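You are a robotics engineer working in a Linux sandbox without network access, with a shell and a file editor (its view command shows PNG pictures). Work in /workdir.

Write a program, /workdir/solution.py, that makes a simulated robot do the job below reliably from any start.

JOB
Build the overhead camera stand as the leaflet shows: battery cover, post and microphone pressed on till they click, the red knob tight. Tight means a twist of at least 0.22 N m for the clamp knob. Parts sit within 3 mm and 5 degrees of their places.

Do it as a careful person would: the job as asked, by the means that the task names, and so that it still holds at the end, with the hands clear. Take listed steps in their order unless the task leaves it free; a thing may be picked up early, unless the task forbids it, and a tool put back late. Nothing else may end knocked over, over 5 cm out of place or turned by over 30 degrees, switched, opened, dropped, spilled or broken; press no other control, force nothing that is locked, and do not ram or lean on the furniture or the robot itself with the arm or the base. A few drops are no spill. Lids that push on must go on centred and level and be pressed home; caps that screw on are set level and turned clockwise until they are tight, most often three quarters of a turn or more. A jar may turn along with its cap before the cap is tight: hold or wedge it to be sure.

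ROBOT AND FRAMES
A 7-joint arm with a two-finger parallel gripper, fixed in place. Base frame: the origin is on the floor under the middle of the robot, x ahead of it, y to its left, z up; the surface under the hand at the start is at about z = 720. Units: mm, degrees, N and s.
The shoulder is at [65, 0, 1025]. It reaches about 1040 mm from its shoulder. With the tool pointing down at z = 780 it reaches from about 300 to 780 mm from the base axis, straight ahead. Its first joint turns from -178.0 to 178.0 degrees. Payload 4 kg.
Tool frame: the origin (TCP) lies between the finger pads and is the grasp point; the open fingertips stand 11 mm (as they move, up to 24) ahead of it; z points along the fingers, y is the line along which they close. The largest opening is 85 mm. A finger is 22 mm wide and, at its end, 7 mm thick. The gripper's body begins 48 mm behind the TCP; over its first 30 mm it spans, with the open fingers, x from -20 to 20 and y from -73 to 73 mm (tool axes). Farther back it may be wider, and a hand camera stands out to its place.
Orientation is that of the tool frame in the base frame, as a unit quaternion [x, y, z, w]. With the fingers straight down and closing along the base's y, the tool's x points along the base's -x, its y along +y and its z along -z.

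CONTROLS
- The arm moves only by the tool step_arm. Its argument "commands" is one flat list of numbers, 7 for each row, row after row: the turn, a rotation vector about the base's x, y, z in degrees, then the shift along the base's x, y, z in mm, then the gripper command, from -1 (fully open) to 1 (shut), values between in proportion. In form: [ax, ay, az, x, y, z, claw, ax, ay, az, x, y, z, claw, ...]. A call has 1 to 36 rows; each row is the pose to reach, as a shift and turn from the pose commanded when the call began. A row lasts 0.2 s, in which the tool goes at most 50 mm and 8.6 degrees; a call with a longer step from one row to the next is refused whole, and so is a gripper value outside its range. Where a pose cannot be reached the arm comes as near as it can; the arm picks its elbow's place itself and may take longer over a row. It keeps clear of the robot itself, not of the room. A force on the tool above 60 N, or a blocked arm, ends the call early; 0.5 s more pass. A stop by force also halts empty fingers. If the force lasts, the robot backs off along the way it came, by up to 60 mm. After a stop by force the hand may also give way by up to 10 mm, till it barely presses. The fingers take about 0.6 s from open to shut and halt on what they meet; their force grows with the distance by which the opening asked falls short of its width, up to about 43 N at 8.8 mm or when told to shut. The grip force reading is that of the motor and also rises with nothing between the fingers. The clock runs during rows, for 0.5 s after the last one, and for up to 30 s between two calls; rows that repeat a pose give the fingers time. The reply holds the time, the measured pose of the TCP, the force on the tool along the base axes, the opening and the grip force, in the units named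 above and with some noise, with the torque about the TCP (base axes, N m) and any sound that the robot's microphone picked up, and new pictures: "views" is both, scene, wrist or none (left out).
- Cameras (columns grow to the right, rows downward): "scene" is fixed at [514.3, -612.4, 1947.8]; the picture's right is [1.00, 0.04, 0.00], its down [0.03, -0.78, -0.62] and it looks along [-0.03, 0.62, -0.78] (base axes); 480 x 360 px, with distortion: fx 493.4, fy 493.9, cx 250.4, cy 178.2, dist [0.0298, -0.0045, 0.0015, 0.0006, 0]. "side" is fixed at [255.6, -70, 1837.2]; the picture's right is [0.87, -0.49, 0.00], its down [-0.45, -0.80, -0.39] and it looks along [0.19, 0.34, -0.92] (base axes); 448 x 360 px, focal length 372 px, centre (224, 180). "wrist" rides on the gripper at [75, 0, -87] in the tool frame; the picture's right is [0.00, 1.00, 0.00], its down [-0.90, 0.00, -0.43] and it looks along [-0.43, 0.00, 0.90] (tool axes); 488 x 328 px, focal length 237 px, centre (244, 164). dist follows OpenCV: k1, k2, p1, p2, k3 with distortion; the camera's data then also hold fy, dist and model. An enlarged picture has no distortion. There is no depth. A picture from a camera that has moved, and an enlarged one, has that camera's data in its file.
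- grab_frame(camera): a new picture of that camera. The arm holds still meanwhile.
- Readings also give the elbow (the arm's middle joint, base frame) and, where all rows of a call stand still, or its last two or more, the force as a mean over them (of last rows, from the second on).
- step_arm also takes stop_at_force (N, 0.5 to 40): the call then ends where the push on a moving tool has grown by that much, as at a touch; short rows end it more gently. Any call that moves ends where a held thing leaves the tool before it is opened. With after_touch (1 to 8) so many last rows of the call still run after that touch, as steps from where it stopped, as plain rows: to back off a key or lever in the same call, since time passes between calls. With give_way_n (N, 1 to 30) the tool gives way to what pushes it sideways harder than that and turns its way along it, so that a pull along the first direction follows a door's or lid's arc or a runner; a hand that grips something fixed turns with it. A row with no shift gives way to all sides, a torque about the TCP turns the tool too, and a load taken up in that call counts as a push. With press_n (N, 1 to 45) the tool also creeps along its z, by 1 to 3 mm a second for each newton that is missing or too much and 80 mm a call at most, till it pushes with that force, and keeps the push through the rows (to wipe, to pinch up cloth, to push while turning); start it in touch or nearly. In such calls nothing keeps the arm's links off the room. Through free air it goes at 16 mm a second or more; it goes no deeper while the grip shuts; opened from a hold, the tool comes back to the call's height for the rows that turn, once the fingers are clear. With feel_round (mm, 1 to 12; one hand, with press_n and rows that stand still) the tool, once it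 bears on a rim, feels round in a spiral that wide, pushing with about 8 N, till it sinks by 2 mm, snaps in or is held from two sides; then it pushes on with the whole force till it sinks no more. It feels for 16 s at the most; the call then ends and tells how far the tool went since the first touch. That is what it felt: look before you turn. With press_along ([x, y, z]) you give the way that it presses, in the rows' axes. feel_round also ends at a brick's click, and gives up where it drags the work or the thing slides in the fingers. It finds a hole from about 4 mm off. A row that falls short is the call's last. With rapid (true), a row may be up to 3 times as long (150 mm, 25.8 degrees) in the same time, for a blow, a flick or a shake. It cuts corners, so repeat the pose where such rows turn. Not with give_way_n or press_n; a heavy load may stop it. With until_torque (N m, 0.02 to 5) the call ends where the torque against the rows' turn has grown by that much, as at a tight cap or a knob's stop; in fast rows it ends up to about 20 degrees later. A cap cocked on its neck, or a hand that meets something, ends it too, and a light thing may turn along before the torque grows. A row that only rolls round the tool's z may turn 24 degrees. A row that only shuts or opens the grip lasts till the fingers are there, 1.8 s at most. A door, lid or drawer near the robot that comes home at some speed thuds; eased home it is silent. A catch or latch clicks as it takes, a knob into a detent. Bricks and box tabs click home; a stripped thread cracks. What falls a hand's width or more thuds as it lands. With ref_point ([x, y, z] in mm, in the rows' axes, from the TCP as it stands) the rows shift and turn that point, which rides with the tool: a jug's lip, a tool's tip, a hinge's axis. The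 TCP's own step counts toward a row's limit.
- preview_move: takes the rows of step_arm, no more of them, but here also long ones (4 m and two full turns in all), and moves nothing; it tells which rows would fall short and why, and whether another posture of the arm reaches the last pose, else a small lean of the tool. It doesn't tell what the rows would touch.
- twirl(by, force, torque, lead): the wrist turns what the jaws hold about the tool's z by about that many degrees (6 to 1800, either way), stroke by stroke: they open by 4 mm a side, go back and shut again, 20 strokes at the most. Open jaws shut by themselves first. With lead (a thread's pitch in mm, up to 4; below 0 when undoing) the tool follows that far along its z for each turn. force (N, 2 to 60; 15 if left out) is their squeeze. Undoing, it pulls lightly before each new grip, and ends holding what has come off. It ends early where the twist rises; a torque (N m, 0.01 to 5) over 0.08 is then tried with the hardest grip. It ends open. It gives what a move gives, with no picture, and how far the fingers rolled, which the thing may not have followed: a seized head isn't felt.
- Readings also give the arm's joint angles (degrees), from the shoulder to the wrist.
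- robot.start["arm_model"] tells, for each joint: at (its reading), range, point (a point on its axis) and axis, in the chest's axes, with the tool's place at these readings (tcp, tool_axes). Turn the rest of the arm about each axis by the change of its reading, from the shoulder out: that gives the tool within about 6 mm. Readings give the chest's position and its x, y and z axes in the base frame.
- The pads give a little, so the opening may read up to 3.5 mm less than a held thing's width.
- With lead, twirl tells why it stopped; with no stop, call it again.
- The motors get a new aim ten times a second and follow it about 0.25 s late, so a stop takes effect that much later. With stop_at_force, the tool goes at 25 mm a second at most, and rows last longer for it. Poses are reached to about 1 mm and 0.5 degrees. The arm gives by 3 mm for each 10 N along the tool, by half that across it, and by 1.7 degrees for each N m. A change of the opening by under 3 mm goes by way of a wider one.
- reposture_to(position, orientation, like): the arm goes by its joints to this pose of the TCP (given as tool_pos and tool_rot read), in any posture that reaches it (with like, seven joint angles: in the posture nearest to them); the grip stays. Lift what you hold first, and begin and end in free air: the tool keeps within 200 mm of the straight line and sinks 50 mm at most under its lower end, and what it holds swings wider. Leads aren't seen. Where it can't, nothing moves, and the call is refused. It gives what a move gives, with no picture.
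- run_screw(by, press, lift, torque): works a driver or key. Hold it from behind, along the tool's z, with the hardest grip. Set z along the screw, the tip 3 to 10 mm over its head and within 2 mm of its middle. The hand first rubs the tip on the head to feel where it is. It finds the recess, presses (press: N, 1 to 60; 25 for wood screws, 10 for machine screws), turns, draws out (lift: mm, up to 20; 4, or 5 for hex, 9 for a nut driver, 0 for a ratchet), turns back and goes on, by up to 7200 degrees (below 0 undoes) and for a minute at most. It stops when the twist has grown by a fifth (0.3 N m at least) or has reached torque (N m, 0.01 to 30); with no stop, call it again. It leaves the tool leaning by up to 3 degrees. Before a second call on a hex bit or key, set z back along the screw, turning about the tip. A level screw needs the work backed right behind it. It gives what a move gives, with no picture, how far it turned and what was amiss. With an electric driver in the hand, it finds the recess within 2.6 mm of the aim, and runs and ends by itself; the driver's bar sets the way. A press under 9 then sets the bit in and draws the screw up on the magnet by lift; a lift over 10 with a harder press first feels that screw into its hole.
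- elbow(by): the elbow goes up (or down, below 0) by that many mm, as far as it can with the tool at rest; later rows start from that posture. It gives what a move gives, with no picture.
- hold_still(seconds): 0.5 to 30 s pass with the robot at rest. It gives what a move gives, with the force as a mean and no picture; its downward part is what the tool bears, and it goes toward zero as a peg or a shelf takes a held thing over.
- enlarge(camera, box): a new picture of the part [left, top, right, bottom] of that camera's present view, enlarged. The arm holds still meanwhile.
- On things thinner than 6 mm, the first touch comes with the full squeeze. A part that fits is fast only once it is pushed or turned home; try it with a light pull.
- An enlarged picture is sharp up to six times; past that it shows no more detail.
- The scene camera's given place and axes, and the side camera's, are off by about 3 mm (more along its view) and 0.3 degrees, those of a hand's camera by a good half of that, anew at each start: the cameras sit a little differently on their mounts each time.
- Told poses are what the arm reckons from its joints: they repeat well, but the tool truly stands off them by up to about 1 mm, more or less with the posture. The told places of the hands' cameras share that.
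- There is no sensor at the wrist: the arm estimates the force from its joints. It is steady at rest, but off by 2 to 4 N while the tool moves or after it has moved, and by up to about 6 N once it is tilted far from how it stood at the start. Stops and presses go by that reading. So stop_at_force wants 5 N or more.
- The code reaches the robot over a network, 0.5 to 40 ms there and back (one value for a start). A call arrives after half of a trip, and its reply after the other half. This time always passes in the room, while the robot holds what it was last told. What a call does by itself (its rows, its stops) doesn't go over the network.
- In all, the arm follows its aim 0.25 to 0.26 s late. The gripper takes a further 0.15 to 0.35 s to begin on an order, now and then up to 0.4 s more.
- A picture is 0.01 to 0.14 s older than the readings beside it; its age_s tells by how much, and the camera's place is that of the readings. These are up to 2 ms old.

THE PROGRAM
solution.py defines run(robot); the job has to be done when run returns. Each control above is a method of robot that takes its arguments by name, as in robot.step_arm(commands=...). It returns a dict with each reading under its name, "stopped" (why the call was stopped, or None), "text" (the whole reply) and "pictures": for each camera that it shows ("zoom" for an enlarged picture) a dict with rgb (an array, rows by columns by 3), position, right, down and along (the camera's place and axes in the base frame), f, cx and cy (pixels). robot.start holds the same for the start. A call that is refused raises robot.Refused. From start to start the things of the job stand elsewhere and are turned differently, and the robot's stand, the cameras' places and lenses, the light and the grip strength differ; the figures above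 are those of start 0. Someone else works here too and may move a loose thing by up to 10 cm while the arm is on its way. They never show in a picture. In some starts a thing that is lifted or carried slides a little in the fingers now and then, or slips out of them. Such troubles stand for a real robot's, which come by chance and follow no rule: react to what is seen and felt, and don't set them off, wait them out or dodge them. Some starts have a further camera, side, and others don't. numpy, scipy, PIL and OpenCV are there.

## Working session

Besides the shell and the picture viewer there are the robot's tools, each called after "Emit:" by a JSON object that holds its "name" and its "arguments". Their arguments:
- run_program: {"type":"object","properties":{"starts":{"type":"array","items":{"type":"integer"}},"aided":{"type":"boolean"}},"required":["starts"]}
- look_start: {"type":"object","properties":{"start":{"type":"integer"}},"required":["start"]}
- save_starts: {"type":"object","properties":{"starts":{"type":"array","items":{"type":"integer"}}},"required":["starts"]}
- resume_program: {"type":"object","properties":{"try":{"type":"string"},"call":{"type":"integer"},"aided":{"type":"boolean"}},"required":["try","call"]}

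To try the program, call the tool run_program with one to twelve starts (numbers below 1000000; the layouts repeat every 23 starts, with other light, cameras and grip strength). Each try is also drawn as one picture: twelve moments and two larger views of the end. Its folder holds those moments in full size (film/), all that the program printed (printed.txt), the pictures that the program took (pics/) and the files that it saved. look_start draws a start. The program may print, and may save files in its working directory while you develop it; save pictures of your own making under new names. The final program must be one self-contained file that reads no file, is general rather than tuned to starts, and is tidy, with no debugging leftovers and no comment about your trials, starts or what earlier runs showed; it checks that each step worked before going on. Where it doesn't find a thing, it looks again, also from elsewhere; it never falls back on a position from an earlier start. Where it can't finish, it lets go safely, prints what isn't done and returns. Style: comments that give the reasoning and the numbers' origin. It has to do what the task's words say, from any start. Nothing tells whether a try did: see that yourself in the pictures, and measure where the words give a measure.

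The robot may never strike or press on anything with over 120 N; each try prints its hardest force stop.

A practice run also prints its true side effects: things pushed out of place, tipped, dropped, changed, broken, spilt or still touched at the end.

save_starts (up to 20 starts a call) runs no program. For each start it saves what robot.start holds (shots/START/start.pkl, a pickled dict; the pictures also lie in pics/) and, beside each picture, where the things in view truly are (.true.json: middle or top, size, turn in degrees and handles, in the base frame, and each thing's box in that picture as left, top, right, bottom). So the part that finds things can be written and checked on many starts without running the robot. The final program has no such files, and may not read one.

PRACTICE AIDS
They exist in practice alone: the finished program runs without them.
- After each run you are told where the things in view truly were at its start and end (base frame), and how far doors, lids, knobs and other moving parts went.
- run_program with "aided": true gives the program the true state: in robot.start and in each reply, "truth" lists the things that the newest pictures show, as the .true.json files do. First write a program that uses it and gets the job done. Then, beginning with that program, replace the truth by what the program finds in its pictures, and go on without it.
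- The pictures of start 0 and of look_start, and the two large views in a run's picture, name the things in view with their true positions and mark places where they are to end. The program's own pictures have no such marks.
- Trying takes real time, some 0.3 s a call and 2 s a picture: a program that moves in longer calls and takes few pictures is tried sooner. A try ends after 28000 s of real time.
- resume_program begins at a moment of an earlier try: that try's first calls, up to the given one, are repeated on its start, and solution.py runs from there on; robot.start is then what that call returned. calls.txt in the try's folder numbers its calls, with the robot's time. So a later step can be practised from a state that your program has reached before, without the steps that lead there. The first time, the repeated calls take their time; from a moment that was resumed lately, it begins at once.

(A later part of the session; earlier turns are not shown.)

```bash
cd /workdir && cat src/e_arm.py src/g_eyes.py
```

```text
# --------------------------------------------------------------------- arm

SHOULDER = np.array([65.0, 0.0, 1025.0])
UPPER_ARM, FOREARM, WRIST_TO_TOOL = 421.0, 314.0, 309.5  # between the joints of arm_model
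FULL_OPENING = 85
DOWNWARD = turn(x=180)  # the tool pointing down, with its camera toward +x


def posture(tool):
    """With the elbow up: the distance from shoulder to wrist, the elbow's height, the wrist's
    bend (joint 6; below zero if bent upward) and its roll (joint 7; zero with the camera on the far side)."""
    out = tool[:3, 3] - WRIST_TO_TOOL * tool[:3, 2] - SHOULDER
    stretch = np.linalg.norm(out)
    rise = np.degrees(np.arcsin(out[2] / stretch))

    def corner(near, far):
        return np.degrees(np.arccos(np.clip((near ** 2 + stretch ** 2 - far ** 2) / (2 * near * stretch), -1, 1)))

    elbow = SHOULDER[2] + UPPER_ARM * np.sin(np.radians(rise + corner(UPPER_ARM, FOREARM)))
    forearm, _, above = (turn(z=heading(out)) @ turn(y=corner(FOREARM, UPPER_ARM) - rise))[:3, :3].T @ tool[:3, :3]
    # With a straight wrist, joints 5 and 7 can trade their turns; a little bias settles that.
    return stretch, elbow, angle(forearm, UP) * -np.sign(above[2]), heading(forearm + 0.25 * above)


def in_reach(tool, spare=1.0):
    """Inside the joints' ranges (735 mm stretched out, 117 and 175 degrees) and off the robot's own
    column, with a wrist that needn't flip. A goal keeps something to spare, to give the way there some play."""
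    stretch, _, bend, roll = posture(tool)
    column = min(np.hypot(*(tool[:2, 3] - back * tool[:2, 2] - SHOULDER[:2])) for back in (0, WRIST_TO_TOOL))
    return (255 + 15 * spare < stretch < 730 - 8 * spare and -12 + 10 * spare < bend < 115 - 6 * spare
            and abs(roll) < 170 - (22 if bend > 25 else 60) * spare and column > 170 + 30 * spare)


def straight(a, b, shares):
    """Poses on the straight way from a to b."""
    rotation, translation = turn_between(a, b), (b - a)[:3, 3]
    return [nudged(a, a[:3, 3], share * rotation, share * translation) for share in shares]


def swung(a, b, shares):
    """Poses on an arc round the shoulder from a to b. The hand rolls the way
    round that doesn't pass the end of the last joint."""
    ends = []
    for pose in (a, b):
        bearing = heading(pose[:3, 3] - SHOULDER)
        local = turn(z=-bearing) @ shift(*-SHOULDER) @ pose
        lean, roll = swing(-UP, local[:3, 2]), posture(pose)[3]
        yaw = roll + wrapped(heading((turn(*-lean) @ local)[:3, 0]) - roll)
        ends.append(np.r_[bearing, local[:3, 3], lean, yaw])
    mixes = [ends[0] + share * (ends[1] - ends[0]) for share in shares]
    return [shift(*SHOULDER) @ turn(z=m[0]) @ shift(*m[1:4]) @ turn(*m[4:7]) @ turn(z=m[7]) @ DOWNWARD for m in mixes]


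def effort(a, b, stride=45.0):
    """Roughly the rows that it takes from a to b. The tool may turn 8.6 degrees in a row; if the
    last joint has to turn faster than that, the arm helps it by swinging its elbow far aside."""
    turning = max(abs(posture(a)[3] - posture(b)[3]), np.linalg.norm(turn_between(a, b)))
    return max(np.linalg.norm((b - a)[:3, 3]) / stride, turning / 8)


def stepped(a, b, stride, way=straight):
    """The way from a to b in equal rows of at most `stride` mm."""
    rough = way(a, b, np.linspace(0, 1, 7))
    count = int(6 * max(effort(p, q, stride) for p, q in zip(rough, rough[1:]))) + 1
    return way(a, b, np.arange(1, count + 1) / count)


class Arm:
    """Moves the robot and keeps its newest readings."""

    def __init__(self, robot):
        self.robot, self.reading = robot, robot.start
        self.aim = self.pose  # rows count from the pose last commanded, not from the one reached
        self.opening = FULL_OPENING
        self.clicked = self.popped = False  # the last sound of a catch was a click; one has let go
        self.part, self.held = None, None  # what the fingers hold, and its pose in the tool frame

    @property
    def pose(self):
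        pose = shift(*self.reading["tool_pos"])
        pose[:3, :3] = Rotation.from_quat(self.reading["tool_rot"]).as_matrix()
        return pose

    @property
    def width(self):
        return int(np.clip(round(self.reading["width"]), 0, FULL_OPENING))

    def play(self, poses, **options):
        """One row for each pose. Gives why it was stopped, or None."""
        claw = 1 - 2 * self.opening / FULL_OPENING
        alarms = 0
        while poses:
            some, width = poses[:36], self.width
            rows = [[*turn_between(self.aim, p), *(p - self.aim)[:3, 3], claw] for p in some]
            self.reading = self.robot.step_arm(commands=np.round(rows, 4).ravel().tolist(), **options)
            for sound in re.findall("snap|pop", str(self.reading.get("heard"))):
                self.clicked, self.popped = sound == "snap", self.popped or sound == "pop"
            stop = self.reading["stopped"] or next((key for key in self.reading if "out of reach" in key), None)
            if not stop:
                self.aim, poses = some[-1], poses[36:]
                continue
            self.aim, alarms = self.pose, alarms + 1
            row = re.search(r"row (\d+): the held thing left", stop)
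            if row and self.part and (self.width < width - 4 or self.reading["finger_force"] < 0.5):
                raise Dropped("it has slipped out of the fingers")
            if not row or alarms > 8:
                return stop
            # The fingers still press on it: a hold as light as the foam's sets off that stop by itself.
            poses = stepped(self.aim, poses[int(row[1]) - 1], 20) + poses[int(row[1]):]
        return None

    def go(self, pose, stride=20.0, **options):
        return self.play(stepped(self.aim, pose, stride), **options)

    def trim(self):
        """In free air: makes the next move take out what the last one missed. The miss
        (up to 1 mm) depends on the direction, so this helps if the move goes on the same way."""
        self.aim = self.pose

    def roll(self, by):
        """Turns about the tool's z: clockwise from above, when that points down."""
        count = int(abs(by) / 9) + 1
        self.play([self.aim @ turn(z=by * k / count) for k in range(1, count + 1)])

    def raise_elbow(self):
        """The arm lets its elbow drift aside; the reach is reckoned for an elbow that is up."""
        if self.reading["elbow"][2] < posture(self.aim)[1] - 20:
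            self.reading = self.robot.elbow(by=200)
            self.trim()

    def untangle(self):
        """High up and in free air: goes by the joints into the plain posture, pointing down."""
        bearing = heading(self.aim[:3, 3] - SHOULDER)
        upright = Rotation.from_matrix((turn(z=bearing) @ DOWNWARD)[:3, :3])
        self.reading = self.robot.reposture_to(position=self.aim[:3, 3].tolist(), orientation=upright.as_quat().tolist(),
                                               like=[bearing, 20, 0, 90, 0, 70, 0])
        self.trim()

    def grip(self, opening):
        self.opening = min(opening, FULL_OPENING)
        # The fingers may start 0.75 s late; a stop meanwhile leaves them halfway.
        if self.play([self.aim] * 2):
            self.play([self.aim] * 2)


# ----------------------------------------------------------------- looking

YAWS = range(-140, 141, 20)  # of the hand, for a look


def travel(arm, planner, goal, opening=None):
    """Takes the hand through free air to the goal, changing its opening on the way."""
    def arrives(pose):
        stop = arm.play(planner.route(arm.aim, pose, widest, arm.part, arm.held))
        if stop and "out of reach" not in stop:
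            raise Setback(stop)
        arm.raise_elbow()
        return np.linalg.norm((arm.pose - pose)[:3, 3]) < 4 and np.linalg.norm(turn_between(arm.pose, pose)) < 2

    arm.opening = arm.opening if opening is None else opening
    widest = max(arm.width, arm.opening)
    if not (arrives(goal) or arrives(goal)):
        arrives(overhead(goal))
        arm.untangle()
        if not arrives(goal):
            raise Setback("the arm falls short")


def overhead(pose):
    """A resting pose in that direction, with room to swing: 400 mm up, at half the arm's reach."""
    return shift(*SHOULDER[:2], BOARD_TOP + 400) @ turn(z=heading(pose[:3, 3] - SHOULDER)) @ shift(380) @ DOWNWARD


class Eyes:
    """Takes pictures with the hand camera and keeps the bench up to date."""

    def __init__(self, robot, arm):
        self.robot, self.arm = robot, arm
        self.lens = robot.grab_frame(camera="wrist")["pictures"]["wrist"]
        self.mount = inverse(arm.pose) @ camera_pose(self.lens)
        self.mount_error = np.eye(4)
        self.grey = self.bench = None

    def picture(self, points, margin):
        """An enlarged view of the points, with that many millimetres round them."""
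        lens, tool = self.lens, self.arm.pose
        size = np.array(lens["rgb"].shape[1::-1])
        seen = carry(inverse(tool @ self.mount), points)
        scale = lens["f"] / np.maximum(seen[:, 2:], 30)
        low, high = ((seen[:, :2] - margin) * scale).min(0), ((seen[:, :2] + margin) * scale).max(0)
        half = np.clip(((high - low) / size).max(), 1 / 6, 1) * size / 2  # sharp up to six times
        middle = np.clip((low + high) / 2 + (lens["cx"], lens["cy"]), half, size - half)
        box = np.clip(np.r_[middle - half, middle + half], 0, np.r_[size, size]).tolist()
        picture = self.robot.enlarge(camera="wrist", box=box)["pictures"]["zoom"]
        view = View(picture, camera_pose(picture) @ self.mount_error, [(fingers(self.arm.width), tool)])
        view.grey = view.grey if self.grey is None else self.grey
        return view

    def look(self, points, margin, distance, count, yaws=YAWS, along=(0, 0, 0)):
        """Views of the points from up to `count` sides."""
        planner, views = Planner(self.bench), []
        for _ in range(count):
            tool = planner.viewpoint(self.arm.aim, self.arm.width, self.mount[:3, 3], points, distance, views, yaws, along)
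            if tool is not None:
                travel(self.arm, planner, tool)
                views.append(self.picture(points, margin))
        return views

    def find_bench(self):
        """Finds board and leaflet with the fixed cameras; if the arm hides them, it is swung aside."""
        arm, views = self.arm, []
        cameras = [name for name in self.robot.start["pictures"] if name != "wrist"]
        # Higher than anything on the table, and with the last joint in the middle of its range.
        arm.play(straight(arm.aim, shift(z=max(BOARD_TOP + 320 - arm.aim[2, 3], 0)) @ arm.aim, np.linspace(0, 1, 8)))
        arm.roll(arm.reading["joint angles"][6])
        arm.raise_elbow()
        for aside in (0, -35, 70):
            arm.play(stepped(arm.aim, nudged(arm.aim, SHOULDER, aside * UP), 45, swung))
            for name in cameras:
                height, width = self.robot.start["pictures"][name]["rgb"].shape[:2]
                picture = self.robot.enlarge(camera=name, box=[0, 0, width, height])["pictures"]["zoom"]
                views.insert(cameras.index(name), View(picture, camera_pose(picture)))
            board = find_workplace(views)
            leaflet = None if board is None else find_leaflet(views, board)
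            if leaflet is not None:
                self.bench = Bench(board, leaflet)
                return
        raise Setback("the board and the leaflet are nowhere to be seen")

    def calibrate(self):
        """The hand camera sits up to 3 mm and 0.3 degrees off its told place. Seen with
        the hand turned four ways, the base only stays put for the right correction."""
        bench = self.bench
        corners = carry(bench.base, oblong(130, 80, 12))
        views = [view for yaw in (-130, -45, 45, 130) for view in self.look(corners, 25, 360, 1, [yaw])]
        if len(views) < 2:
            raise Setback("the base is out of the hand's reach")
        base = fit(BASE, bench.base, views, (0.01, 0.01, 2, 10, 10, 0.1), 25)
        told = views[0].pose
        for reach in (8, 3):
            base = fit(BASE, base, views, (0.05, 0.05, 1, 4, 4, 0.5), reach, mount_spread=np.repeat((0.15, 1.5), 3))
        if match(BASE, base, views) < GONE:
            raise Setback("the base isn't where the fixed cameras show it")
        self.mount_error = inverse(told) @ views[0].pose
        bench.base, bench.board = base, shift(*base[:3, 3]) @ turn(z=heading(base[:3, 0])) @ inverse(BASE_ON_BOARD)

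    def find_base(self):
        """Looks where the base stands now, as it too is loose."""
        bench = self.bench
        views = self.look(carry(bench.base, oblong(130, 80, 12)), 100, 450, 2)
        offsets = grid((-132, 132), (-132, 132), 6).reshape(-1, 3)
        _, rough = max((scan(BASE, bench.base @ turn(z=yaw), offsets, views, 3) for yaw in range(-46, 47, 2)), key=lambda t: t[0])
        found = []
        for pose in (bench.base, rough):
            bench.move_base(pose)
            pose = fit(BASE, pose, views, (0.01, 0.01, 1.5, 5, 5, 0.1), 8, bench.things(BASE))
            found.append((match(BASE, pose, views, bench.things(BASE)), pose))
        bench.move_base(max(found, key=lambda t: t[0])[1])

    def survey(self, yaws=YAWS):
        """Looks over the board and the table round it, high enough to pass over any part."""
        bench, views = self.bench, []
        stations = [(x, -70) for x in range(-490, 491, 140)] + [(x, 140) for x in range(490, -491, -140)]
        areas = [carry(bench.board, circle(150, 0, x, y)[::6]) for x, y in stations]
        first = np.argmin([np.linalg.norm(area.mean(0) - self.arm.aim[:3, 3]) for area in areas])
        for area in areas[first:] + areas[:first]:
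            views += self.look(area, 0, 420, 1, yaws)
        self.grey = bench.grey(views)
        for view in views:
            view.grey = self.grey
        bench.board = fit(BOARD, bench.board, views, (0.01, 0.01, 0.3, 2, 2, 0.1), 5, bench.things(BOARD))
        bench.leaflet = fit(LEAFLET, bench.leaflet, views, (0.01, 0.01, 1.5, 8, 8, 0.1), 15)
        for part in bench.review(views):
            self.look_closely(part)

    def look_round(self, spot):
        """Looks from two sides at all within 15 cm of the spot: as far as a thing is moved, and its own size."""
        area = circle(150, self.bench.board[2, 3], *spot[:2])[::6]
        for part in self.bench.review(self.look(area, 0, 400, 2)):
            self.look_closely(part)

    def look_closely(self, part):
        """Measures a loose part in close views. Says whether it was there."""
        bench, model = self.bench, part.model
        for _ in range(3):
            expected = bench.middle(part)
            pose = bench.poses[part]
            lying = abs(pose[2, 2]) < 0.9  # then it takes a look at its ends to tell which is which
            views = self.look(carry(pose, model.skin.dots[::7]), 20, 250 + model.radius / 2, 2 + lying,
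                              along=pose[:3, 2] * lying)
            score, pose = bench.refined(part, pose, views)
            if score < SURE:
                score, pose = max((score, pose), bench.search(part, views), key=lambda t: t[0])
            if score < GONE:
                break
            if score > FOUND:
                bench.poses[part] = pose
                # A part that was far off may be cut off in these views.
                if np.linalg.norm(bench.middle(part) - expected) < 12:
                    return True
        bench.lose(part)
        return False

    def locate(self, part):
        """Finds a part: where it was last seen, else near there, else anywhere on the table."""
        bench = self.bench

        def found():
            return part in bench.poses and self.look_closely(part)

        if found():
            return
        if part in bench.last_seen:
            self.look_round(bench.last_seen[part])
            if found():
                return
        # With the hand turned to either side, the camera sees past things and glare shifts.
        for yaws in ((60, 90), (-60, -90)):
            self.survey(yaws)
            if found():
                return
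        raise Setback("it is nowhere to be seen")

    def look_at_host(self, host, mouth):
        """Updates the pose of what the held part goes on (None: the base), above all near these points."""
        arm, bench = self.arm, self.bench
        views = [self.picture(mouth, 30), self.picture(mouth, 120)]
        others = bench.things(host or BASE) + [(arm.part.model, arm.pose @ arm.held)]
        if host:
            pose = fit(host.model, bench.poses[host], views, (0.3, 0.3, 0.5, 1, 1, 0.2), 4, others, shift(*mouth.mean(0)))
        else:
            pose = fit(BASE, bench.base, views, (0.02, 0.02, 0.5, 1.5, 1.5, 0.2), 4, others)
        if match(host.model if host else BASE, pose, views, others) < FOUND:
            raise Setback("its place isn't where it was")
        if host:
            bench.poses[host] = pose
        else:
            bench.move_base(pose)

    def look_at_held(self):
        """Updates the held part's pose, which changes if it slides. Raises if it is gone."""
        arm = self.arm
        model, tool, others = arm.part.model, arm.pose, self.bench.things()
        if model is FOAM:
            model = squashed(FOAM, arm.reading["width"] + 0.4)  # the pads give that much
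        before = tool @ arm.held
        views = [self.picture(carry(before, model.corners), 14)]
        # The pads square and centre it; it can only slide along them and swivel between them.
        pads = tool @ shift(z=12)
        pose = fit(model, before, views, (0.3, 1, 0.3, 0.5, 0.3, 0.5), 2.5, others, pads)
        score = match(model, pose, views, others)
        # The farther a pose is from the one expected, the better it has to match.
        guesses = [(before, 1.15)]
        if score < SURE:
            slides = grid((-21, 21), (-21, 30), 3).reshape(-1, 3)[:, [0, 2, 1]] @ tool[:3, :3].T
            swivels = [nudged(before, pads[:3, 3], swivel * tool[:3, 1]) for swivel in range(-48, 49, 4)]
            guesses.append((max((scan(model, p, slides, views, 1.6) for p in swivels), key=lambda t: t[0])[1], 1.3))
        for guess, handicap in guesses:
            slid = fit(model, guess, views, (0.3, 4, 0.3, 2, 0.3, 3), 6, others, pads)
            slid_score = match(model, slid, views, others)
            if slid_score > handicap * score:
                pose, score = slid, slid_score
        if score < GONE and arm.reading["finger_force"] > 10 and arm.width > 10:
            raise Setback("it can't be made out in the fingers")
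        if score < GONE:
            raise Dropped("it is no longer between the fingers")
        arm.held = inverse(tool) @ pose
```

```bash
cd /workdir && cat src/d_bench.py src/f_plan.py
```

```text
# ------------------------------------------------------- what stands where

BOARD_TOP = 732.0  # the task's table height and the board's thickness
# Parts that are there match by 0.45 to 0.9; look-alikes by a third at the most.
FOUND, SURE, GONE = 0.4, 0.62, 0.22


class Setback(Exception):
    """Something went wrong that another try may mend."""


class Dropped(Setback):
    """The held part has left the fingers."""


def find_workplace(views):
    """The board's rough pose in some views from afar, or None."""
    floor = grid((-900, 1000), (-1000, 1000), 10) + BOARD_TOP * UP
    wood = sum(v.painted("wood", floor) * v.sees(floor.reshape(-1, 3)).reshape(floor.shape[:2])
               for v in views)
    wood = cv2.GaussianBlur(wood, (0, 0), 14)
    tries = []
    for _ in range(2):  # a door or floor may be wooden too
        seed = floor.reshape(-1, 3)[wood.argmax()]
        wood[np.linalg.norm(floor - seed, axis=2) < 350] = 0
        offsets = grid((-300, 300), (-120, 120), 20).reshape(-1, 3)
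        tries += [scan(WORKPLACE, shift(*seed) @ turn(z=yaw), carry(turn(z=yaw), offsets), views, 10)
                  for yaw in range(0, 360, 3)]
    score, pose = max(tries, key=lambda t: t[0])
    # Edges and colours each count up to 1; the real thing makes about 1.5.
    return fit(WORKPLACE, pose, views[:1], (0.01, 0.01, 2, 15, 15, 0.1), 20) if score > 0.9 else None


def find_leaflet(views, board):
    """The leaflet's rough pose, or None. It stands behind the board, facing it."""
    tries = []
    for x, yaw in itertools.product((-200, 0, 200), range(-45, 46, 3)):
        offsets = grid((-100, 100), (-160, 160), 10).reshape(-1, 3) @ board[:3, :3].T
        tries.append(scan(LEAFLET, board @ shift(x, 310, -12) @ turn(z=yaw) @ LEAFLET_LEAN, offsets, views, 7))
    score, pose = max(tries, key=lambda t: t[0])
    return fit(LEAFLET, pose, views, (0.01, 0.01, 2, 10, 10, 0.1), 15) if score > 0.7 else None


def flipped(model, pose):
    return pose @ shift(*model.middle) @ turn(y=180) @ shift(*-model.middle)


def tidied(part, pose):
    """The same pose, told with a reversible part's z up and a round part's y level."""
    if part.reversible and pose[2, 2] < -0.1:
        pose = flipped(part.model, pose)
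    return pose if part.sides else pose @ turn(z=heading(pose[2, :2]) + 180)


class Bench:
    """The poses of the board, the base, the leaflet and the parts, as last seen."""

    def __init__(self, board, leaflet):
        self.board, self.base, self.leaflet = board, board @ BASE_ON_BOARD, leaflet
        self.poses = {}  # of the parts that are neither held nor missing
        self.built = []
        self.last_seen = {}  # where each missing part was
        self.snags = []  # tool poses that something unseen kept the hand from reaching

    def things(self, without=None):
        fixed = [(BOARD, self.board), (BASE, self.base), (LEAFLET, self.leaflet),
                 (LEAFLET_FOOT, self.leaflet @ inverse(LEAFLET_LEAN))]
        return ([thing for thing in fixed if thing[0] is not without]
                + [(part.model, pose) for part, pose in self.poses.items() if part is not without])

    def loose(self):
        return [part for part in self.poses if part not in self.built]

    def middle(self, part):
        return carry(self.poses[part], part.model.middle)

    def seat(self, step):
        return (self.poses[step.host] if step.host else self.base) @ step.place

    def over_seat(self, part, middle):
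        """With its middle there, could the part be on its way into its place?"""
        step = STEPS[part.name]
        if step.host and step.host not in self.built:
            return False
        return np.linalg.norm((middle - carry(self.seat(step), part.model.middle))[:2]) < 12

    def lose(self, part):
        self.last_seen[part] = self.middle(part)
        del self.poses[part]

    def move_base(self, pose):
        """The base stands loose on the board, and takes along what is built on it."""
        change, self.base = pose @ inverse(self.base), pose
        for part in self.built:
            self.poses[part] = change @ self.poses[part]

    def level(self, points):
        """The height of the table, the board, its peg's foot or the base's plate under the points."""
        height = np.full(points.shape[:-1], self.board[2, 3] - 12)
        for plate, pose in ((BOARD.solids[0], self.board), (BOARD.solids[3], self.board), (BASE.solids[0], self.base)):
            over = (np.abs(carry(inverse(pose), points) - plate.middle) < plate.half)[..., :2].all(-1)
            height[over] = pose[2, 3] + plate.middle[2] + plate.half[2]
        return height

    def grey(self, views):
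        """The colour of the table round the board."""
        rim = carry(self.board, spaced(oblong(420, 170, -12), 10)[0])
        return np.median(np.vstack([v.sample(v.rgb, rim[None])[0][v.sees(rim)] for v in views]), 0)

    def seeds(self, part, views):
        """Spots where the views agree on the part's colours and nothing known stands."""
        if part in HOLDERS:
            yield carry(self.board, HOLDERS[part])
        cells = grid((-750, 750), (-200, 450), 6)
        off_board = np.linalg.norm(np.maximum(np.abs(cells) - BOARD.solids[0].half, 0), axis=2)
        cells = carry(self.board, cells)
        level = self.level(cells)
        on_board, on_base = np.abs(level - self.board[2, 3]) < 9, level > self.base[2, 3] + 10
        on_pad = (np.abs(carry(inverse(self.base), cells)[..., :2] - (88, 35)) < 42).all(-1)
        # 12 mm up lies inside every part but the flattest, whether it stands or lies.
        cells[..., 2] = level + min(12.0, part.model.size[2])
        flat = cells.reshape(-1, 3)
        total, seen = np.zeros(len(flat)), np.zeros(len(flat))
        others = self.things(part)
        for view in views:
            shown = np.full(view.rgb.shape[:2], 1.0, np.float32)
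            for model, pose in view.screens + others:
                dots = carry(pose, model.skin.dots)
                ahead = (dots - view.eye) @ view.pose[:3, 2] > 10
                for index in set(model.skin.owners[ahead]) - ({0} if model in (BOARD, BASE) else set()):
                    outline = cv2.convexHull(view.pixels(dots[ahead & (model.skin.owners == index)]).astype(np.int32))
                    cv2.fillConvexPoly(shown, outline, 0)
            shown[[0, -1]] = shown[:, [0, -1]] = 0
            if "busy" in part.colours:
                shown = cv2.erode(shown, np.ones((17, 17)))
            weight = view.sample(shown, cells).ravel()
            fits = np.max([view.painted(colour, cells) for colour in part.colours], 0)
            if "busy" in part.colours:
                ground = np.where(on_board, view.painted("wood", cells), view.painted("dark", cells))
                fits = np.where(on_board | on_base & ~on_pad, (fits + 1 - ground) / 1.5, fits)
            total += weight * fits.ravel()
            seen += weight
        presence = (total / (seen + 0.7)).reshape(cells.shape[:2])
        # The base is dark and its pad busy by themselves, and the floor beyond the table is both: they come last.
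        if part.colours[0] in ("dark", "busy"):
            presence *= np.where(on_pad if "busy" in part.colours else on_base, 0.4, np.interp(off_board, (100, 300), (1, 0.4)))
        presence = cv2.GaussianBlur(presence, (0, 0), 1.2).ravel()
        for _ in range(14 if part in self.last_seen else 7):
            if presence.max() < 0.1:
                return
            spot = flat[presence.argmax()]
            presence[np.linalg.norm(flat - spot, axis=1) < 35] = 0
            yield spot

    def rested(self, model, pose):
        """The pose lowered or raised till the model bears on what is under it."""
        corners = np.vstack([carry(pose, model.corners), pose[:3, 3]])
        return shift(z=(self.level(corners) - corners[:, 2]).max()) @ pose

    def guesses(self, part, seed, views):
        """The best-looking rough poses in which the part could rest over the seed."""
        model, found = part.model, []
        # Over an edge it may rest on either level.
        by_edge = np.ptp(self.level(seed + circle(25, 0))) > 0
        for rest, either in itertools.product(part.rests, (np.min, np.max) if by_edge else (np.max,)):
            corners = carry(rest, model.corners - model.middle)
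            low, high = corners.min(0), corners.max(0)
            erect = abs(rest[2, 2]) > 0.999
            period = 360 if not erect else 360 / part.sides if part.sides else 0
            # Steps of yaw that move the outline by 5 mm at the most.
            steps = int(np.ceil(np.radians(period) * np.hypot(*high[:2]) / 5)) or 1
            around = grid((low[0] - 4, high[0] + 4), (low[1] - 4, high[1] + 4), 3).reshape(-1, 3)
            tries = []
            for yaw in np.arange(steps) * period / steps:
                offsets = carry(turn(z=yaw), around)
                offsets[:, 2] = either(self.level(seed + offsets[:, None] + oblong(8, 8, 0)), axis=1) - self.level(seed)
                pose = shift(*seed[:2], self.level(seed) - low[2]) @ turn(z=yaw) @ rest @ shift(*-model.middle)
                tries.append((*scan(model, pose, offsets, views, 1.6), yaw))
            best = max(tries, key=lambda t: t[0])
            # End for end often looks nearly as good, so that is tried as well.
            rivals = [t for t in tries if abs(wrapped(t[2] - best[2], period or 1)) > period / 3]
            found += [best] + sorted(rivals, key=lambda t: -t[0])[:1]
        found.sort(key=lambda t: -t[0])
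        return [t[1] for t in found[:6] if t[0] > 0.75 * found[0][0]]

    def refined(self, part, pose, views):
        """Fits the part freely, as it may lean on an edge; if that leaves it as good
        as flat in one of its rests, it is fitted again as resting. Gives score and pose."""
        model, others = part.model, self.things(part)
        pose = fit(model, pose, views, (7, 7, 5, 3, 3, 4), 7, others)
        pose = tidied(part, fit(model, pose, views, (4, 4, 3, 2, 2, 2), 3, others))
        # Any stray line would match a model of which only a sliver shows.
        if not any(view.shows(model, pose, others) > 0.45 for view in views):
            return 0.0, pose
        score = match(model, pose, views, others)
        if model.plain:
            twin = tidied(part, fit(model, flipped(model, pose), views, (4, 4, 3, 2, 2, 2), 4, others))
            score, pose = max((score, pose), (match(model, twin, views, others), twin), key=lambda t: t[0])
        upward = pose[2, :3]
        nearest = min((turn(z=spin)[:3, :3] @ rest[2, :3] for rest in part.rests for spin in part.spins()),
                      key=lambda v: angle(v, upward))
        middle = carry(pose, model.middle)
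        flat = self.rested(model, nudged(pose, middle, swing(pose[:3, :3] @ nearest, UP)))
        if angle(nearest, upward) < 12 and abs(carry(flat, model.middle)[2] - middle[2]) < 5:
            flat = fit(model, flat, views, (0.05, 0.05, 3, 2, 2, 0.1), 3, others)
            flat_score = match(model, flat, views, others)
            dots = carry(flat, model.skin.dots)
            can_lean = np.ptp(self.level(dots)) > 1 or Bulk(others).distances(dots + 5 * UP).min() < 4
            if flat_score > (0.9 if can_lean else 0.6) * score or angle(nearest, upward) < 2:
                return max(score, flat_score), flat
        # Nothing floats, and nothing sinks into another thing, but at its own place: the models have no holes.
        room = Bulk(others + [(TABLE, self.board)]).distances(carry(pose, model.skin.dots)).min()
        return score * (0.9 if abs(room) < 3.5 or self.over_seat(part, middle) else 0.65), pose

    def search(self, part, views):
        """The best (score, pose) of the part in the views."""
        best = 0.0, None
        if views and part in self.last_seen and self.over_seat(part, self.last_seen[part]):
            step = STEPS[part.name]  # it may be stuck at any height on its way in
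            heights = np.arange(0, step.bears + step.entries[0] + 4, 3)
            offsets = (grid((-6, 6), (-6, 6), 3).reshape(-1, 1, 3) + heights[:, None] * UP).reshape(-1, 3)
            best = self.refined(part, scan(part.model, self.seat(step), offsets, views, 1.6)[1], views)
        for seed in self.seeds(part, views):
            if best[0] > SURE:
                break
            ring = seed + oblong(15, 15, 10)
            useful = [v for v in views if v.sees(ring).mean() > 0.7]
            # The views that have the spot nearest their middle show the most of a large part.
            useful = sorted(useful, key=lambda v: np.abs(v.pixels(seed) / v.limit - 0.5).max())[:4]
            for guess in self.guesses(part, seed, useful[:3]) if useful else ():
                best = max(best, self.refined(part, guess, useful), key=lambda t: t[0])
        return best

    def review(self, views):
        """Checks the loose parts that the views should show, and looks in
        them for the missing ones. Gives those finds that are doubtful."""
        doubtful = []
        for part in self.loose():
            pose, others = self.poses[part], self.things(part)
            useful = [view for view in views if view.shows(part.model, pose, others) > 0.7]
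            if useful:
                seen = fit(part.model, pose, useful, (1, 1, 2, 2, 2, 1), 4, others)
                if match(part.model, seen, useful, others) < GONE:
                    self.lose(part)
        for part in PARTS.values():
            if part not in self.poses:
                score, pose = self.search(part, views)
                if score > GONE / 2:
                    self.poses[part] = pose
                    if score < (FOUND + SURE) / 2 or sum(view.shows(part.model, pose) > 0.8 for view in views) < 2:
                        doubtful.append(part)
        return doubtful


# ---------------------------------------------------------- grips and ways

NARROW = 3.0  # the least room left beside a thing: twice the error of a fitted pose and a move together
WIDE = 18.0  # the same on a fast way, where the arm lags and cuts corners


class Grip:
    """A way to hold a part. The pads close across it at a height on its axis, with
    the tips `depth` past that point; the hand is turned by `spin` about the part's
    z and comes in `pitch` degrees off it."""

    def __init__(self, part, spin, pitch, height, depth):
        self.width = part.widths[-1 if spin % 180 else 0]
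        self.tool = turn(z=spin) @ shift(z=height) @ turn(y=pitch) @ shift(z=fingertips(self.width) - depth) @ DOWNWARD
        self.standoff = depth + (22 if pitch == 0 and height == part.top else 50)
        self.opening = self.lift = None  # set once the surroundings are checked


class Planner:
    """Chooses grips, viewpoints and ways among the things on the bench as they stand now.
    `spare` scales the margins: a grip is chosen with the full ones, so that it
    still works with smaller ones once the part sits a little otherwise in the hand."""
< truncated lines 277-322 >
...] for h in heights]:
            legs = [(a, b) for a, b in zip(corners, corners[1:]) if not np.allclose(a, b)] or [(start, goal)]
            if all(open_way(a, b) for a, b in legs):
                # Each corner is asked for twice, so that the lagging arm gets there before it turns off.
                return [pose for a, b in legs for pose in stepped(a, b, margin * (2 if part else 2.5), swung) + [b]]
        if margin > NARROW:
            return self.route(start, goal, opening, part, held, NARROW)
        raise Setback("there is no free way for the hand")

    def viewpoint(self, start, opening, eye, points, distance, earlier, yaws, along):
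        """A tool pose from which the hand camera (at `eye` in the tool frame) sees the
        points, from another side than the earlier views, and if it can along that line."""
        target = (points.min(0) + points.max(0)) / 2
        half_angle = np.degrees(np.arctan(np.linalg.norm(points - target, axis=1).max() / distance))
        # From 9 degrees outside the tool's z to 32 degrees inside, the picture is free of the fingers.
        sight = turn(y=-np.clip(30 - half_angle, 11, 22))[:3, 2]
        outward, options = turn(z=heading(target - SHOULDER)), []
        for lean, yaw, tip, farther in itertools.product((0, 15, 30, 45), yaws, (0, 10), (1, 1.3)):
            tool = outward @ turn(y=-lean) @ turn(z=yaw) @ turn(y=tip) @ DOWNWARD
            tool[:3, 3] = target - tool[:3, :3] @ (eye + farther * distance * sight)
            if in_reach(tool) and posture(tool)[2] > 20:
                ray = tool[:3, :3] @ sight
                apart = min([angle(ray, target - v.eye) for v in earlier] + [45])
                # Seen from straight above, brass and copper only mirror the lamps.
                slant = min(angle(ray, -UP), 28)
                worth = apart / 40 + slant / 80 + 4 * min(abs(ray @ along), 0.6)
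                options.append((effort(start, tool) / 40 + lean / 100 + farther - worth, tool))
        best, screens = (np.inf, None), Bulk(self.things)
        for cost, tool in sorted(options, key=lambda o: o[0]):
            if cost < best[0] and self.room(tool, opening) >= WIDE:
                hidden = screens.hides(points + 3 * UP, carry(tool, eye)).any(0).mean()
                best = min(best, (cost + 2 * hidden, tool), key=lambda o: o[0])
        return best[1]

    def can_pick(self, part, pose, grip):
        """Is there room for the grip? If so, sets how wide to open for it and which way to lift."""
        tool = pose @ grip.tool
        eased = shift(z=2) @ tool  # as they shut, the fingertips may bear lightly on the bench
        if not in_reach(tool, self.spare) or self.room(eased, grip.width) < self.spare * NARROW:
            return False
        if any(effort(tool, snag, 4) < 3 for snag in self.bench.snags):
            return False
        openings = (min(grip.width + play, FULL_OPENING) for play in (24, 14, 4 + int(4 * self.spare)))
        grip.opening = next((o for o in openings if self.clear(tool, tool @ shift(z=-grip.standoff), o)), None)
        if grip.opening is None:
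            return False

        def part_room(lift):
            return self.obstacles.gap(part.model.skin, shift(*lift) @ pose)

        # Out of a cup or off a pin only straight up will do; from under an overhang, only aslant.
        now = part_room(np.zeros(3))
        if now < -2:
            lifts = [height * UP for height in range(35, 180, 20) if part_room(height * UP) > 8][:1]
        else:
            lifts = [35 * UP, 70 * UP] + [carry(turn(z=yaw), (far, 0, 15)) for far in (40, 90) for yaw in range(0, 360, 45)]
            lifts = (lift for lift in lifts
                     if part_room(lift) > 5 * self.spare and all(part_room(k * lift / 6) > now - 1 for k in range(1, 6)))
        grip.lift = next((lift for lift in lifts if self.clear(eased, shift(*lift) @ tool, grip.width)), None)
        return grip.lift is not None

    def can_fit(self, step, home, width):
        """Has the hand room to take the part home, to open by 6 mm a side, and to leave?"""
        return self.clear(shift(z=4) @ home, shift(z=max(step.entries[0], step.part.depth) + 26) @ home, width + 12)

    def fitting_spin(self, step, seat, held, width):
        """Which of its look-alike turns the part is best fitted in, or None if the hand has no room."""
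        options = []
        for spin in step.part.spins():
            home = seat @ turn(z=spin) @ inverse(held)
            room = min(self.room(shift(z=4) @ home, width + 12), 10)
            options.append((abs(posture(home)[3] - step.roll) / 60 - room, spin, home))
        return next((spin for _, spin, home in sorted(options, key=lambda o: o[0]) if self.can_fit(step, home, width)), None)

    def from_above(self, tips, opening, spins):
        """The roomiest tool pose that points down with the fingertips at the origin of `tips`."""
        tools = [tips @ shift(z=fingertips(opening)) @ turn(z=spin) @ DOWNWARD for spin in spins]
        return max(tools, key=lambda t: 100 * in_reach(t) + min(self.room(shift(z=20) @ t, opening), 15) - abs(posture(t)[3]) / 60)

    def fitting_grip(self, step, seat):
        """A grip from the part's top with which it can be both picked up and fitted, or None."""
        part, options = step.part, []
        pose = self.bench.poses[part]
        for spin, share in itertools.product(sorted({*part.spins(), 180}), (1, 0.75, 0.45)):
            grip = Grip(part, spin, 0, part.top, share * part.depth)
            tool = pose @ grip.tool
            if angle(tool[:3, 2], -UP) < 65 and in_reach(tool):
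                room = min(self.room(shift(z=12) @ tool, grip.width + 24), 12)
                options.append((abs(posture(tool)[3]) / 40 - room - 40 * share, grip))
        return next((grip for _, grip in sorted(options, key=lambda o: o[0]) if self.can_pick(part, pose, grip)
                     and self.fitting_spin(step, seat, inverse(grip.tool), grip.width) is not None), None)

    def free_spots(self, part, near):
        """Some flat spots with room all round, where an upright hand can take the part again."""
        bench = self.bench
        radius = np.hypot(*part.model.size[:2]) / 2
        spots = carry(bench.board, grid((-500, 500), (-120, 120), 20).reshape(-1, 3))
        spots[:, 2] = bench.level(spots)
        flat = np.ptp(bench.level(spots[:, None] + circle(min(radius, 35) + 15, 0)), axis=1) < 1
        dots = np.vstack([carry(pose, model.skin.dots[model.skin.owners >= (model is BOARD)]) for model, pose in self.things]
                         + [snag[:3, 3] for snag in bench.snags])
        room = cKDTree(dots[:, :2]).query(spots[:, :2])[0] - min(radius, 35)
        # The table's edges aren't known, so the board is preferred.
        cost = np.linalg.norm(spots - near, axis=1) + 6 * np.maximum(70 - room, 0) + 120 * (spots[:, 2] < bench.board[2, 3] - 6)
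        chosen = []
        for spot in spots[np.argsort(cost)][(flat & (room > 15))[np.argsort(cost)]]:
            if 300 < np.hypot(*(spot - SHOULDER)[:2]) < 640 and all(np.linalg.norm(spot - c) > 60 for c in chosen):
                chosen.append(spot)
        return chosen[:10]

    def placing(self, part, held, width, tilt, spots, start):
        """The tool pose that sets the held part on one of the spots, tilted
        by that much about the line between the pads. None if there is none."""
        model, axis = part.model, unit(held[1, :3] * (1, 1, 0))
        attitudes = []
        for sign in (1, -1) if tilt else (1,):
            pose = turn(*sign * tilt * axis) @ shift(*-model.middle)
            tool = shift(z=-carry(pose, model.corners)[:, 2].min()) @ pose @ inverse(held)
            lowest = carry(tool, hand(width).skin.dots)[:, 2].min()
            if model is WASHER and -12 < lowest < 2:  # the fingertips stand past it, so they get there first
                tool, lowest = shift(z=2 - lowest) @ tool, 2
            if angle(tool[:3, 2], -UP) < 80 - 8 * self.spare and lowest > 1 + (self.spare - 1) * NARROW:
                attitudes.append(tool)
        for spot in spots if attitudes else ():
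            tools = [shift(*spot) @ turn(z=yaw) @ tool for tool in attitudes for yaw in range(0, 360, 15)]
            # The hand leans most freely sideways, so a part that is to be stood up later should lie that way.
            outward = unit((spot - SHOULDER) * (1, 1, 0))
            tools = [tool for tool in tools if in_reach(tool, self.spare)]
            tools.sort(key=lambda t: effort(start, t) + max(40 - posture(t)[2], 0) + 60 * abs((t @ held)[:3, 2] @ outward)
                       + 100 * (not in_reach(t)))
            for tool in tools:
                if (self.obstacles.gap(model.skin, shift(z=7) @ tool @ held) > 5 + self.spare * NARROW
                        and self.clear(tool, shift(z=30) @ tool, width)
                        and self.clear(tool, tool @ shift(z=-60), min(width + 16, FULL_OPENING))):
                    return tool
        return None

    def righting(self, part):
        """A grip, and a tilt at which to set the part down with it: upright if one
        move can do that, else halfway, so that a second move can."""
        model, pose = part.model, self.bench.poses[part]
        spots = self.free_spots(part, self.bench.middle(part))
        # The knob and the lamp fall onto their stems from 75 degrees; the others lie still on their sides.
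        tilts = (0,) if model is WASHER else (0, 75) if model in (KNOB, LAMP) else (0, 90)
        spins = range(0, 360, 180 // len(part.widths)) if part.sides else part.spins()
        heights = np.linspace(*part.waist, int(np.ptp(part.waist) / 12) + 2)
        options = []
        for spin, pitch in itertools.product(spins, range(-150, 151, 10)):
            tool = pose @ Grip(part, spin, pitch, heights.mean(), 10).tool
            slant = angle(tool[:3, 2], -UP)
            for tilt in tilts if slant < 72 and in_reach(tool, 0) else ():
                # Small leans at both ends, level pads, and a deep hold near the middle are safest.
                cost = (slant / 45) ** 2 + ((abs(pitch) - tilt) / 45) ** 2 + 5 * abs(tool[2, 1]) + 20 * (tilt > 0)
                options += [(cost + abs(height - heights.mean()) / 40 + 8 / depth, tilt, spin, pitch, height, depth)
                            for height in heights for depth in (20, 14, 10, 7, 4, 2) if abs(abs(pitch) - tilt) < 72]
        for _, tilt, *shape in sorted(options):
            grip = Grip(part, *shape)
            if (model.bulk.gap(hand(grip.width + 8).skin, grip.tool) > 2 and self.can_pick(part, pose, grip)
                    and self.placing(part, inverse(grip.tool), grip.width, tilt, spots, pose @ grip.tool) is not None):
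                return grip, tilt
        return None, None

    def pushers(self, part, ahead):
        """Tool poses, the upright ones first, with the shut fingertips just behind the part as seen that way."""
        pose, middle = self.bench.poses[part], self.bench.middle(part)
        itself, corners = Bulk([(part.model, pose)]), carry(pose, part.model.corners)
        line = middle - np.arange(0, 130, 2)[:, None] * ahead
        line[:, 2] = corners[:, 2].min() + min(np.ptp(corners[:, 2]) / 2, 9)
        behind = line[np.flatnonzero(itself.distances(line).min(0) < 9).max(initial=0)]
        # As low as can be, so as not to tip it; 14 mm clears the edge of the board or the base.
        heights = [corners[:, 2].min() + up for up in (1.5, 14) if up < 0.8 * np.ptp(corners[:, 2])]
        heights = [z for z in heights if self.obstacles.distances(np.array([[*behind[:2], z + 6]])).min() > 6]
        leans = [(0, 0), *itertools.product((20, 40, 60), range(0, 360, 30))]
        for (lean, bearing), spin, z in itertools.product(leans, range(0, 360, 45), heights):
            hang = turn(z=bearing) @ turn(y=lean) @ turn(z=heading(ahead) + spin - bearing) @ DOWNWARD
            tips = carry(hang, oblong(11, 7.5, fingertips(0)))
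            nearest = shift(*(behind - tips.mean(0))[:2], z - tips[:, 2].min()) @ hang
            if in_reach(nearest, self.spare) and self.room(nearest, 0) > 0:
                tools = (shift(*-back * ahead) @ nearest for back in (2, 6, 10, 14))
                tool = next((t for t in tools if all(itself.gap(hand(0).skin, t @ shift(z=-d)) > 2 for d in (0, 20))), None)
                if tool is not None and self.clear(tool, tool @ shift(z=-60), 0):
                    yield tool

    def shoving(self, part):
        """A tool pose, and a way to push the part from there to where the hand has more room."""
        bench, model = self.bench, part.model
        pose, middle = bench.poses[part], bench.middle(part)
        waist, upright = carry(pose, np.mean(part.waist) * UP), abs(pose[2, 2]) > 0.9
        floor = carry(pose, model.corners)[:, 2].min()
        column = np.array([[*waist[:2], floor + up] for up in range(8, 200, 20)])
        # It glances off what it merely grazes, so its way is tried with 3 mm less all round.
        slim = np.diag([*np.maximum(1 - 6 / model.size, 0.1), 1])
        slim = pose @ shift(*model.middle) @ slim @ shift(*-model.middle)

        def openness(way):
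            # The hand widens by half its height, up to 50 mm; behind the base it can't lean either.
            apart = self.obstacles.distances(column + way, self.obstacles.tops > floor + 5).min(0)
            behind = carry(inverse(bench.board), waist + way)[1] - 120
            return min((apart - np.minimum((column[:, 2] - floor) / 2, 50)).min(), 45) - max(behind, 0) / 6

        options, before = [], openness(0)
        for yaw, far in itertools.product(range(0, 360, 15), (25, 50, 80, 120, 170)):
            way = carry(turn(z=heading(bench.board[:3, 0]) + yaw), (far, 0, 0))
            x, y, _ = carry(inverse(bench.board), middle + way)
            shares = np.linspace(1, 0, far // 10, endpoint=False)
            # Parts are laid out within these bounds, so there is table there.
            if (abs(x) < 520 and -120 < y < 230 and (openness(way) > before + 5 or far > 50)
                    and all(self.obstacles.gap(model.skin, shift(*share * way) @ slim) > 0 for share in shares)):
                rolls = 0 if part.sides or upright else np.linalg.norm(np.cross(pose[:3, 2], unit(way)))
                falls = np.ptp(bench.level(np.array([middle, middle + way + 15 * unit(way)])))
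                options.append((far / 10 + 25 * rolls + falls * (1 + 2 * upright) - openness(way), yaw, way))
        options.sort(key=lambda o: o[0])
        for yaw in dict.fromkeys(option[1] for option in options):
            ways = [option[2] for option in options if option[1] == yaw]
            for tool in self.pushers(part, unit(ways[0])):
                for way in ways:
                    end = shift(*way) @ tool
                    if self.clear(end, tool, 0) and self.clear(end, end @ shift(z=-60), 0):
                        return tool, way
        return None, None
```

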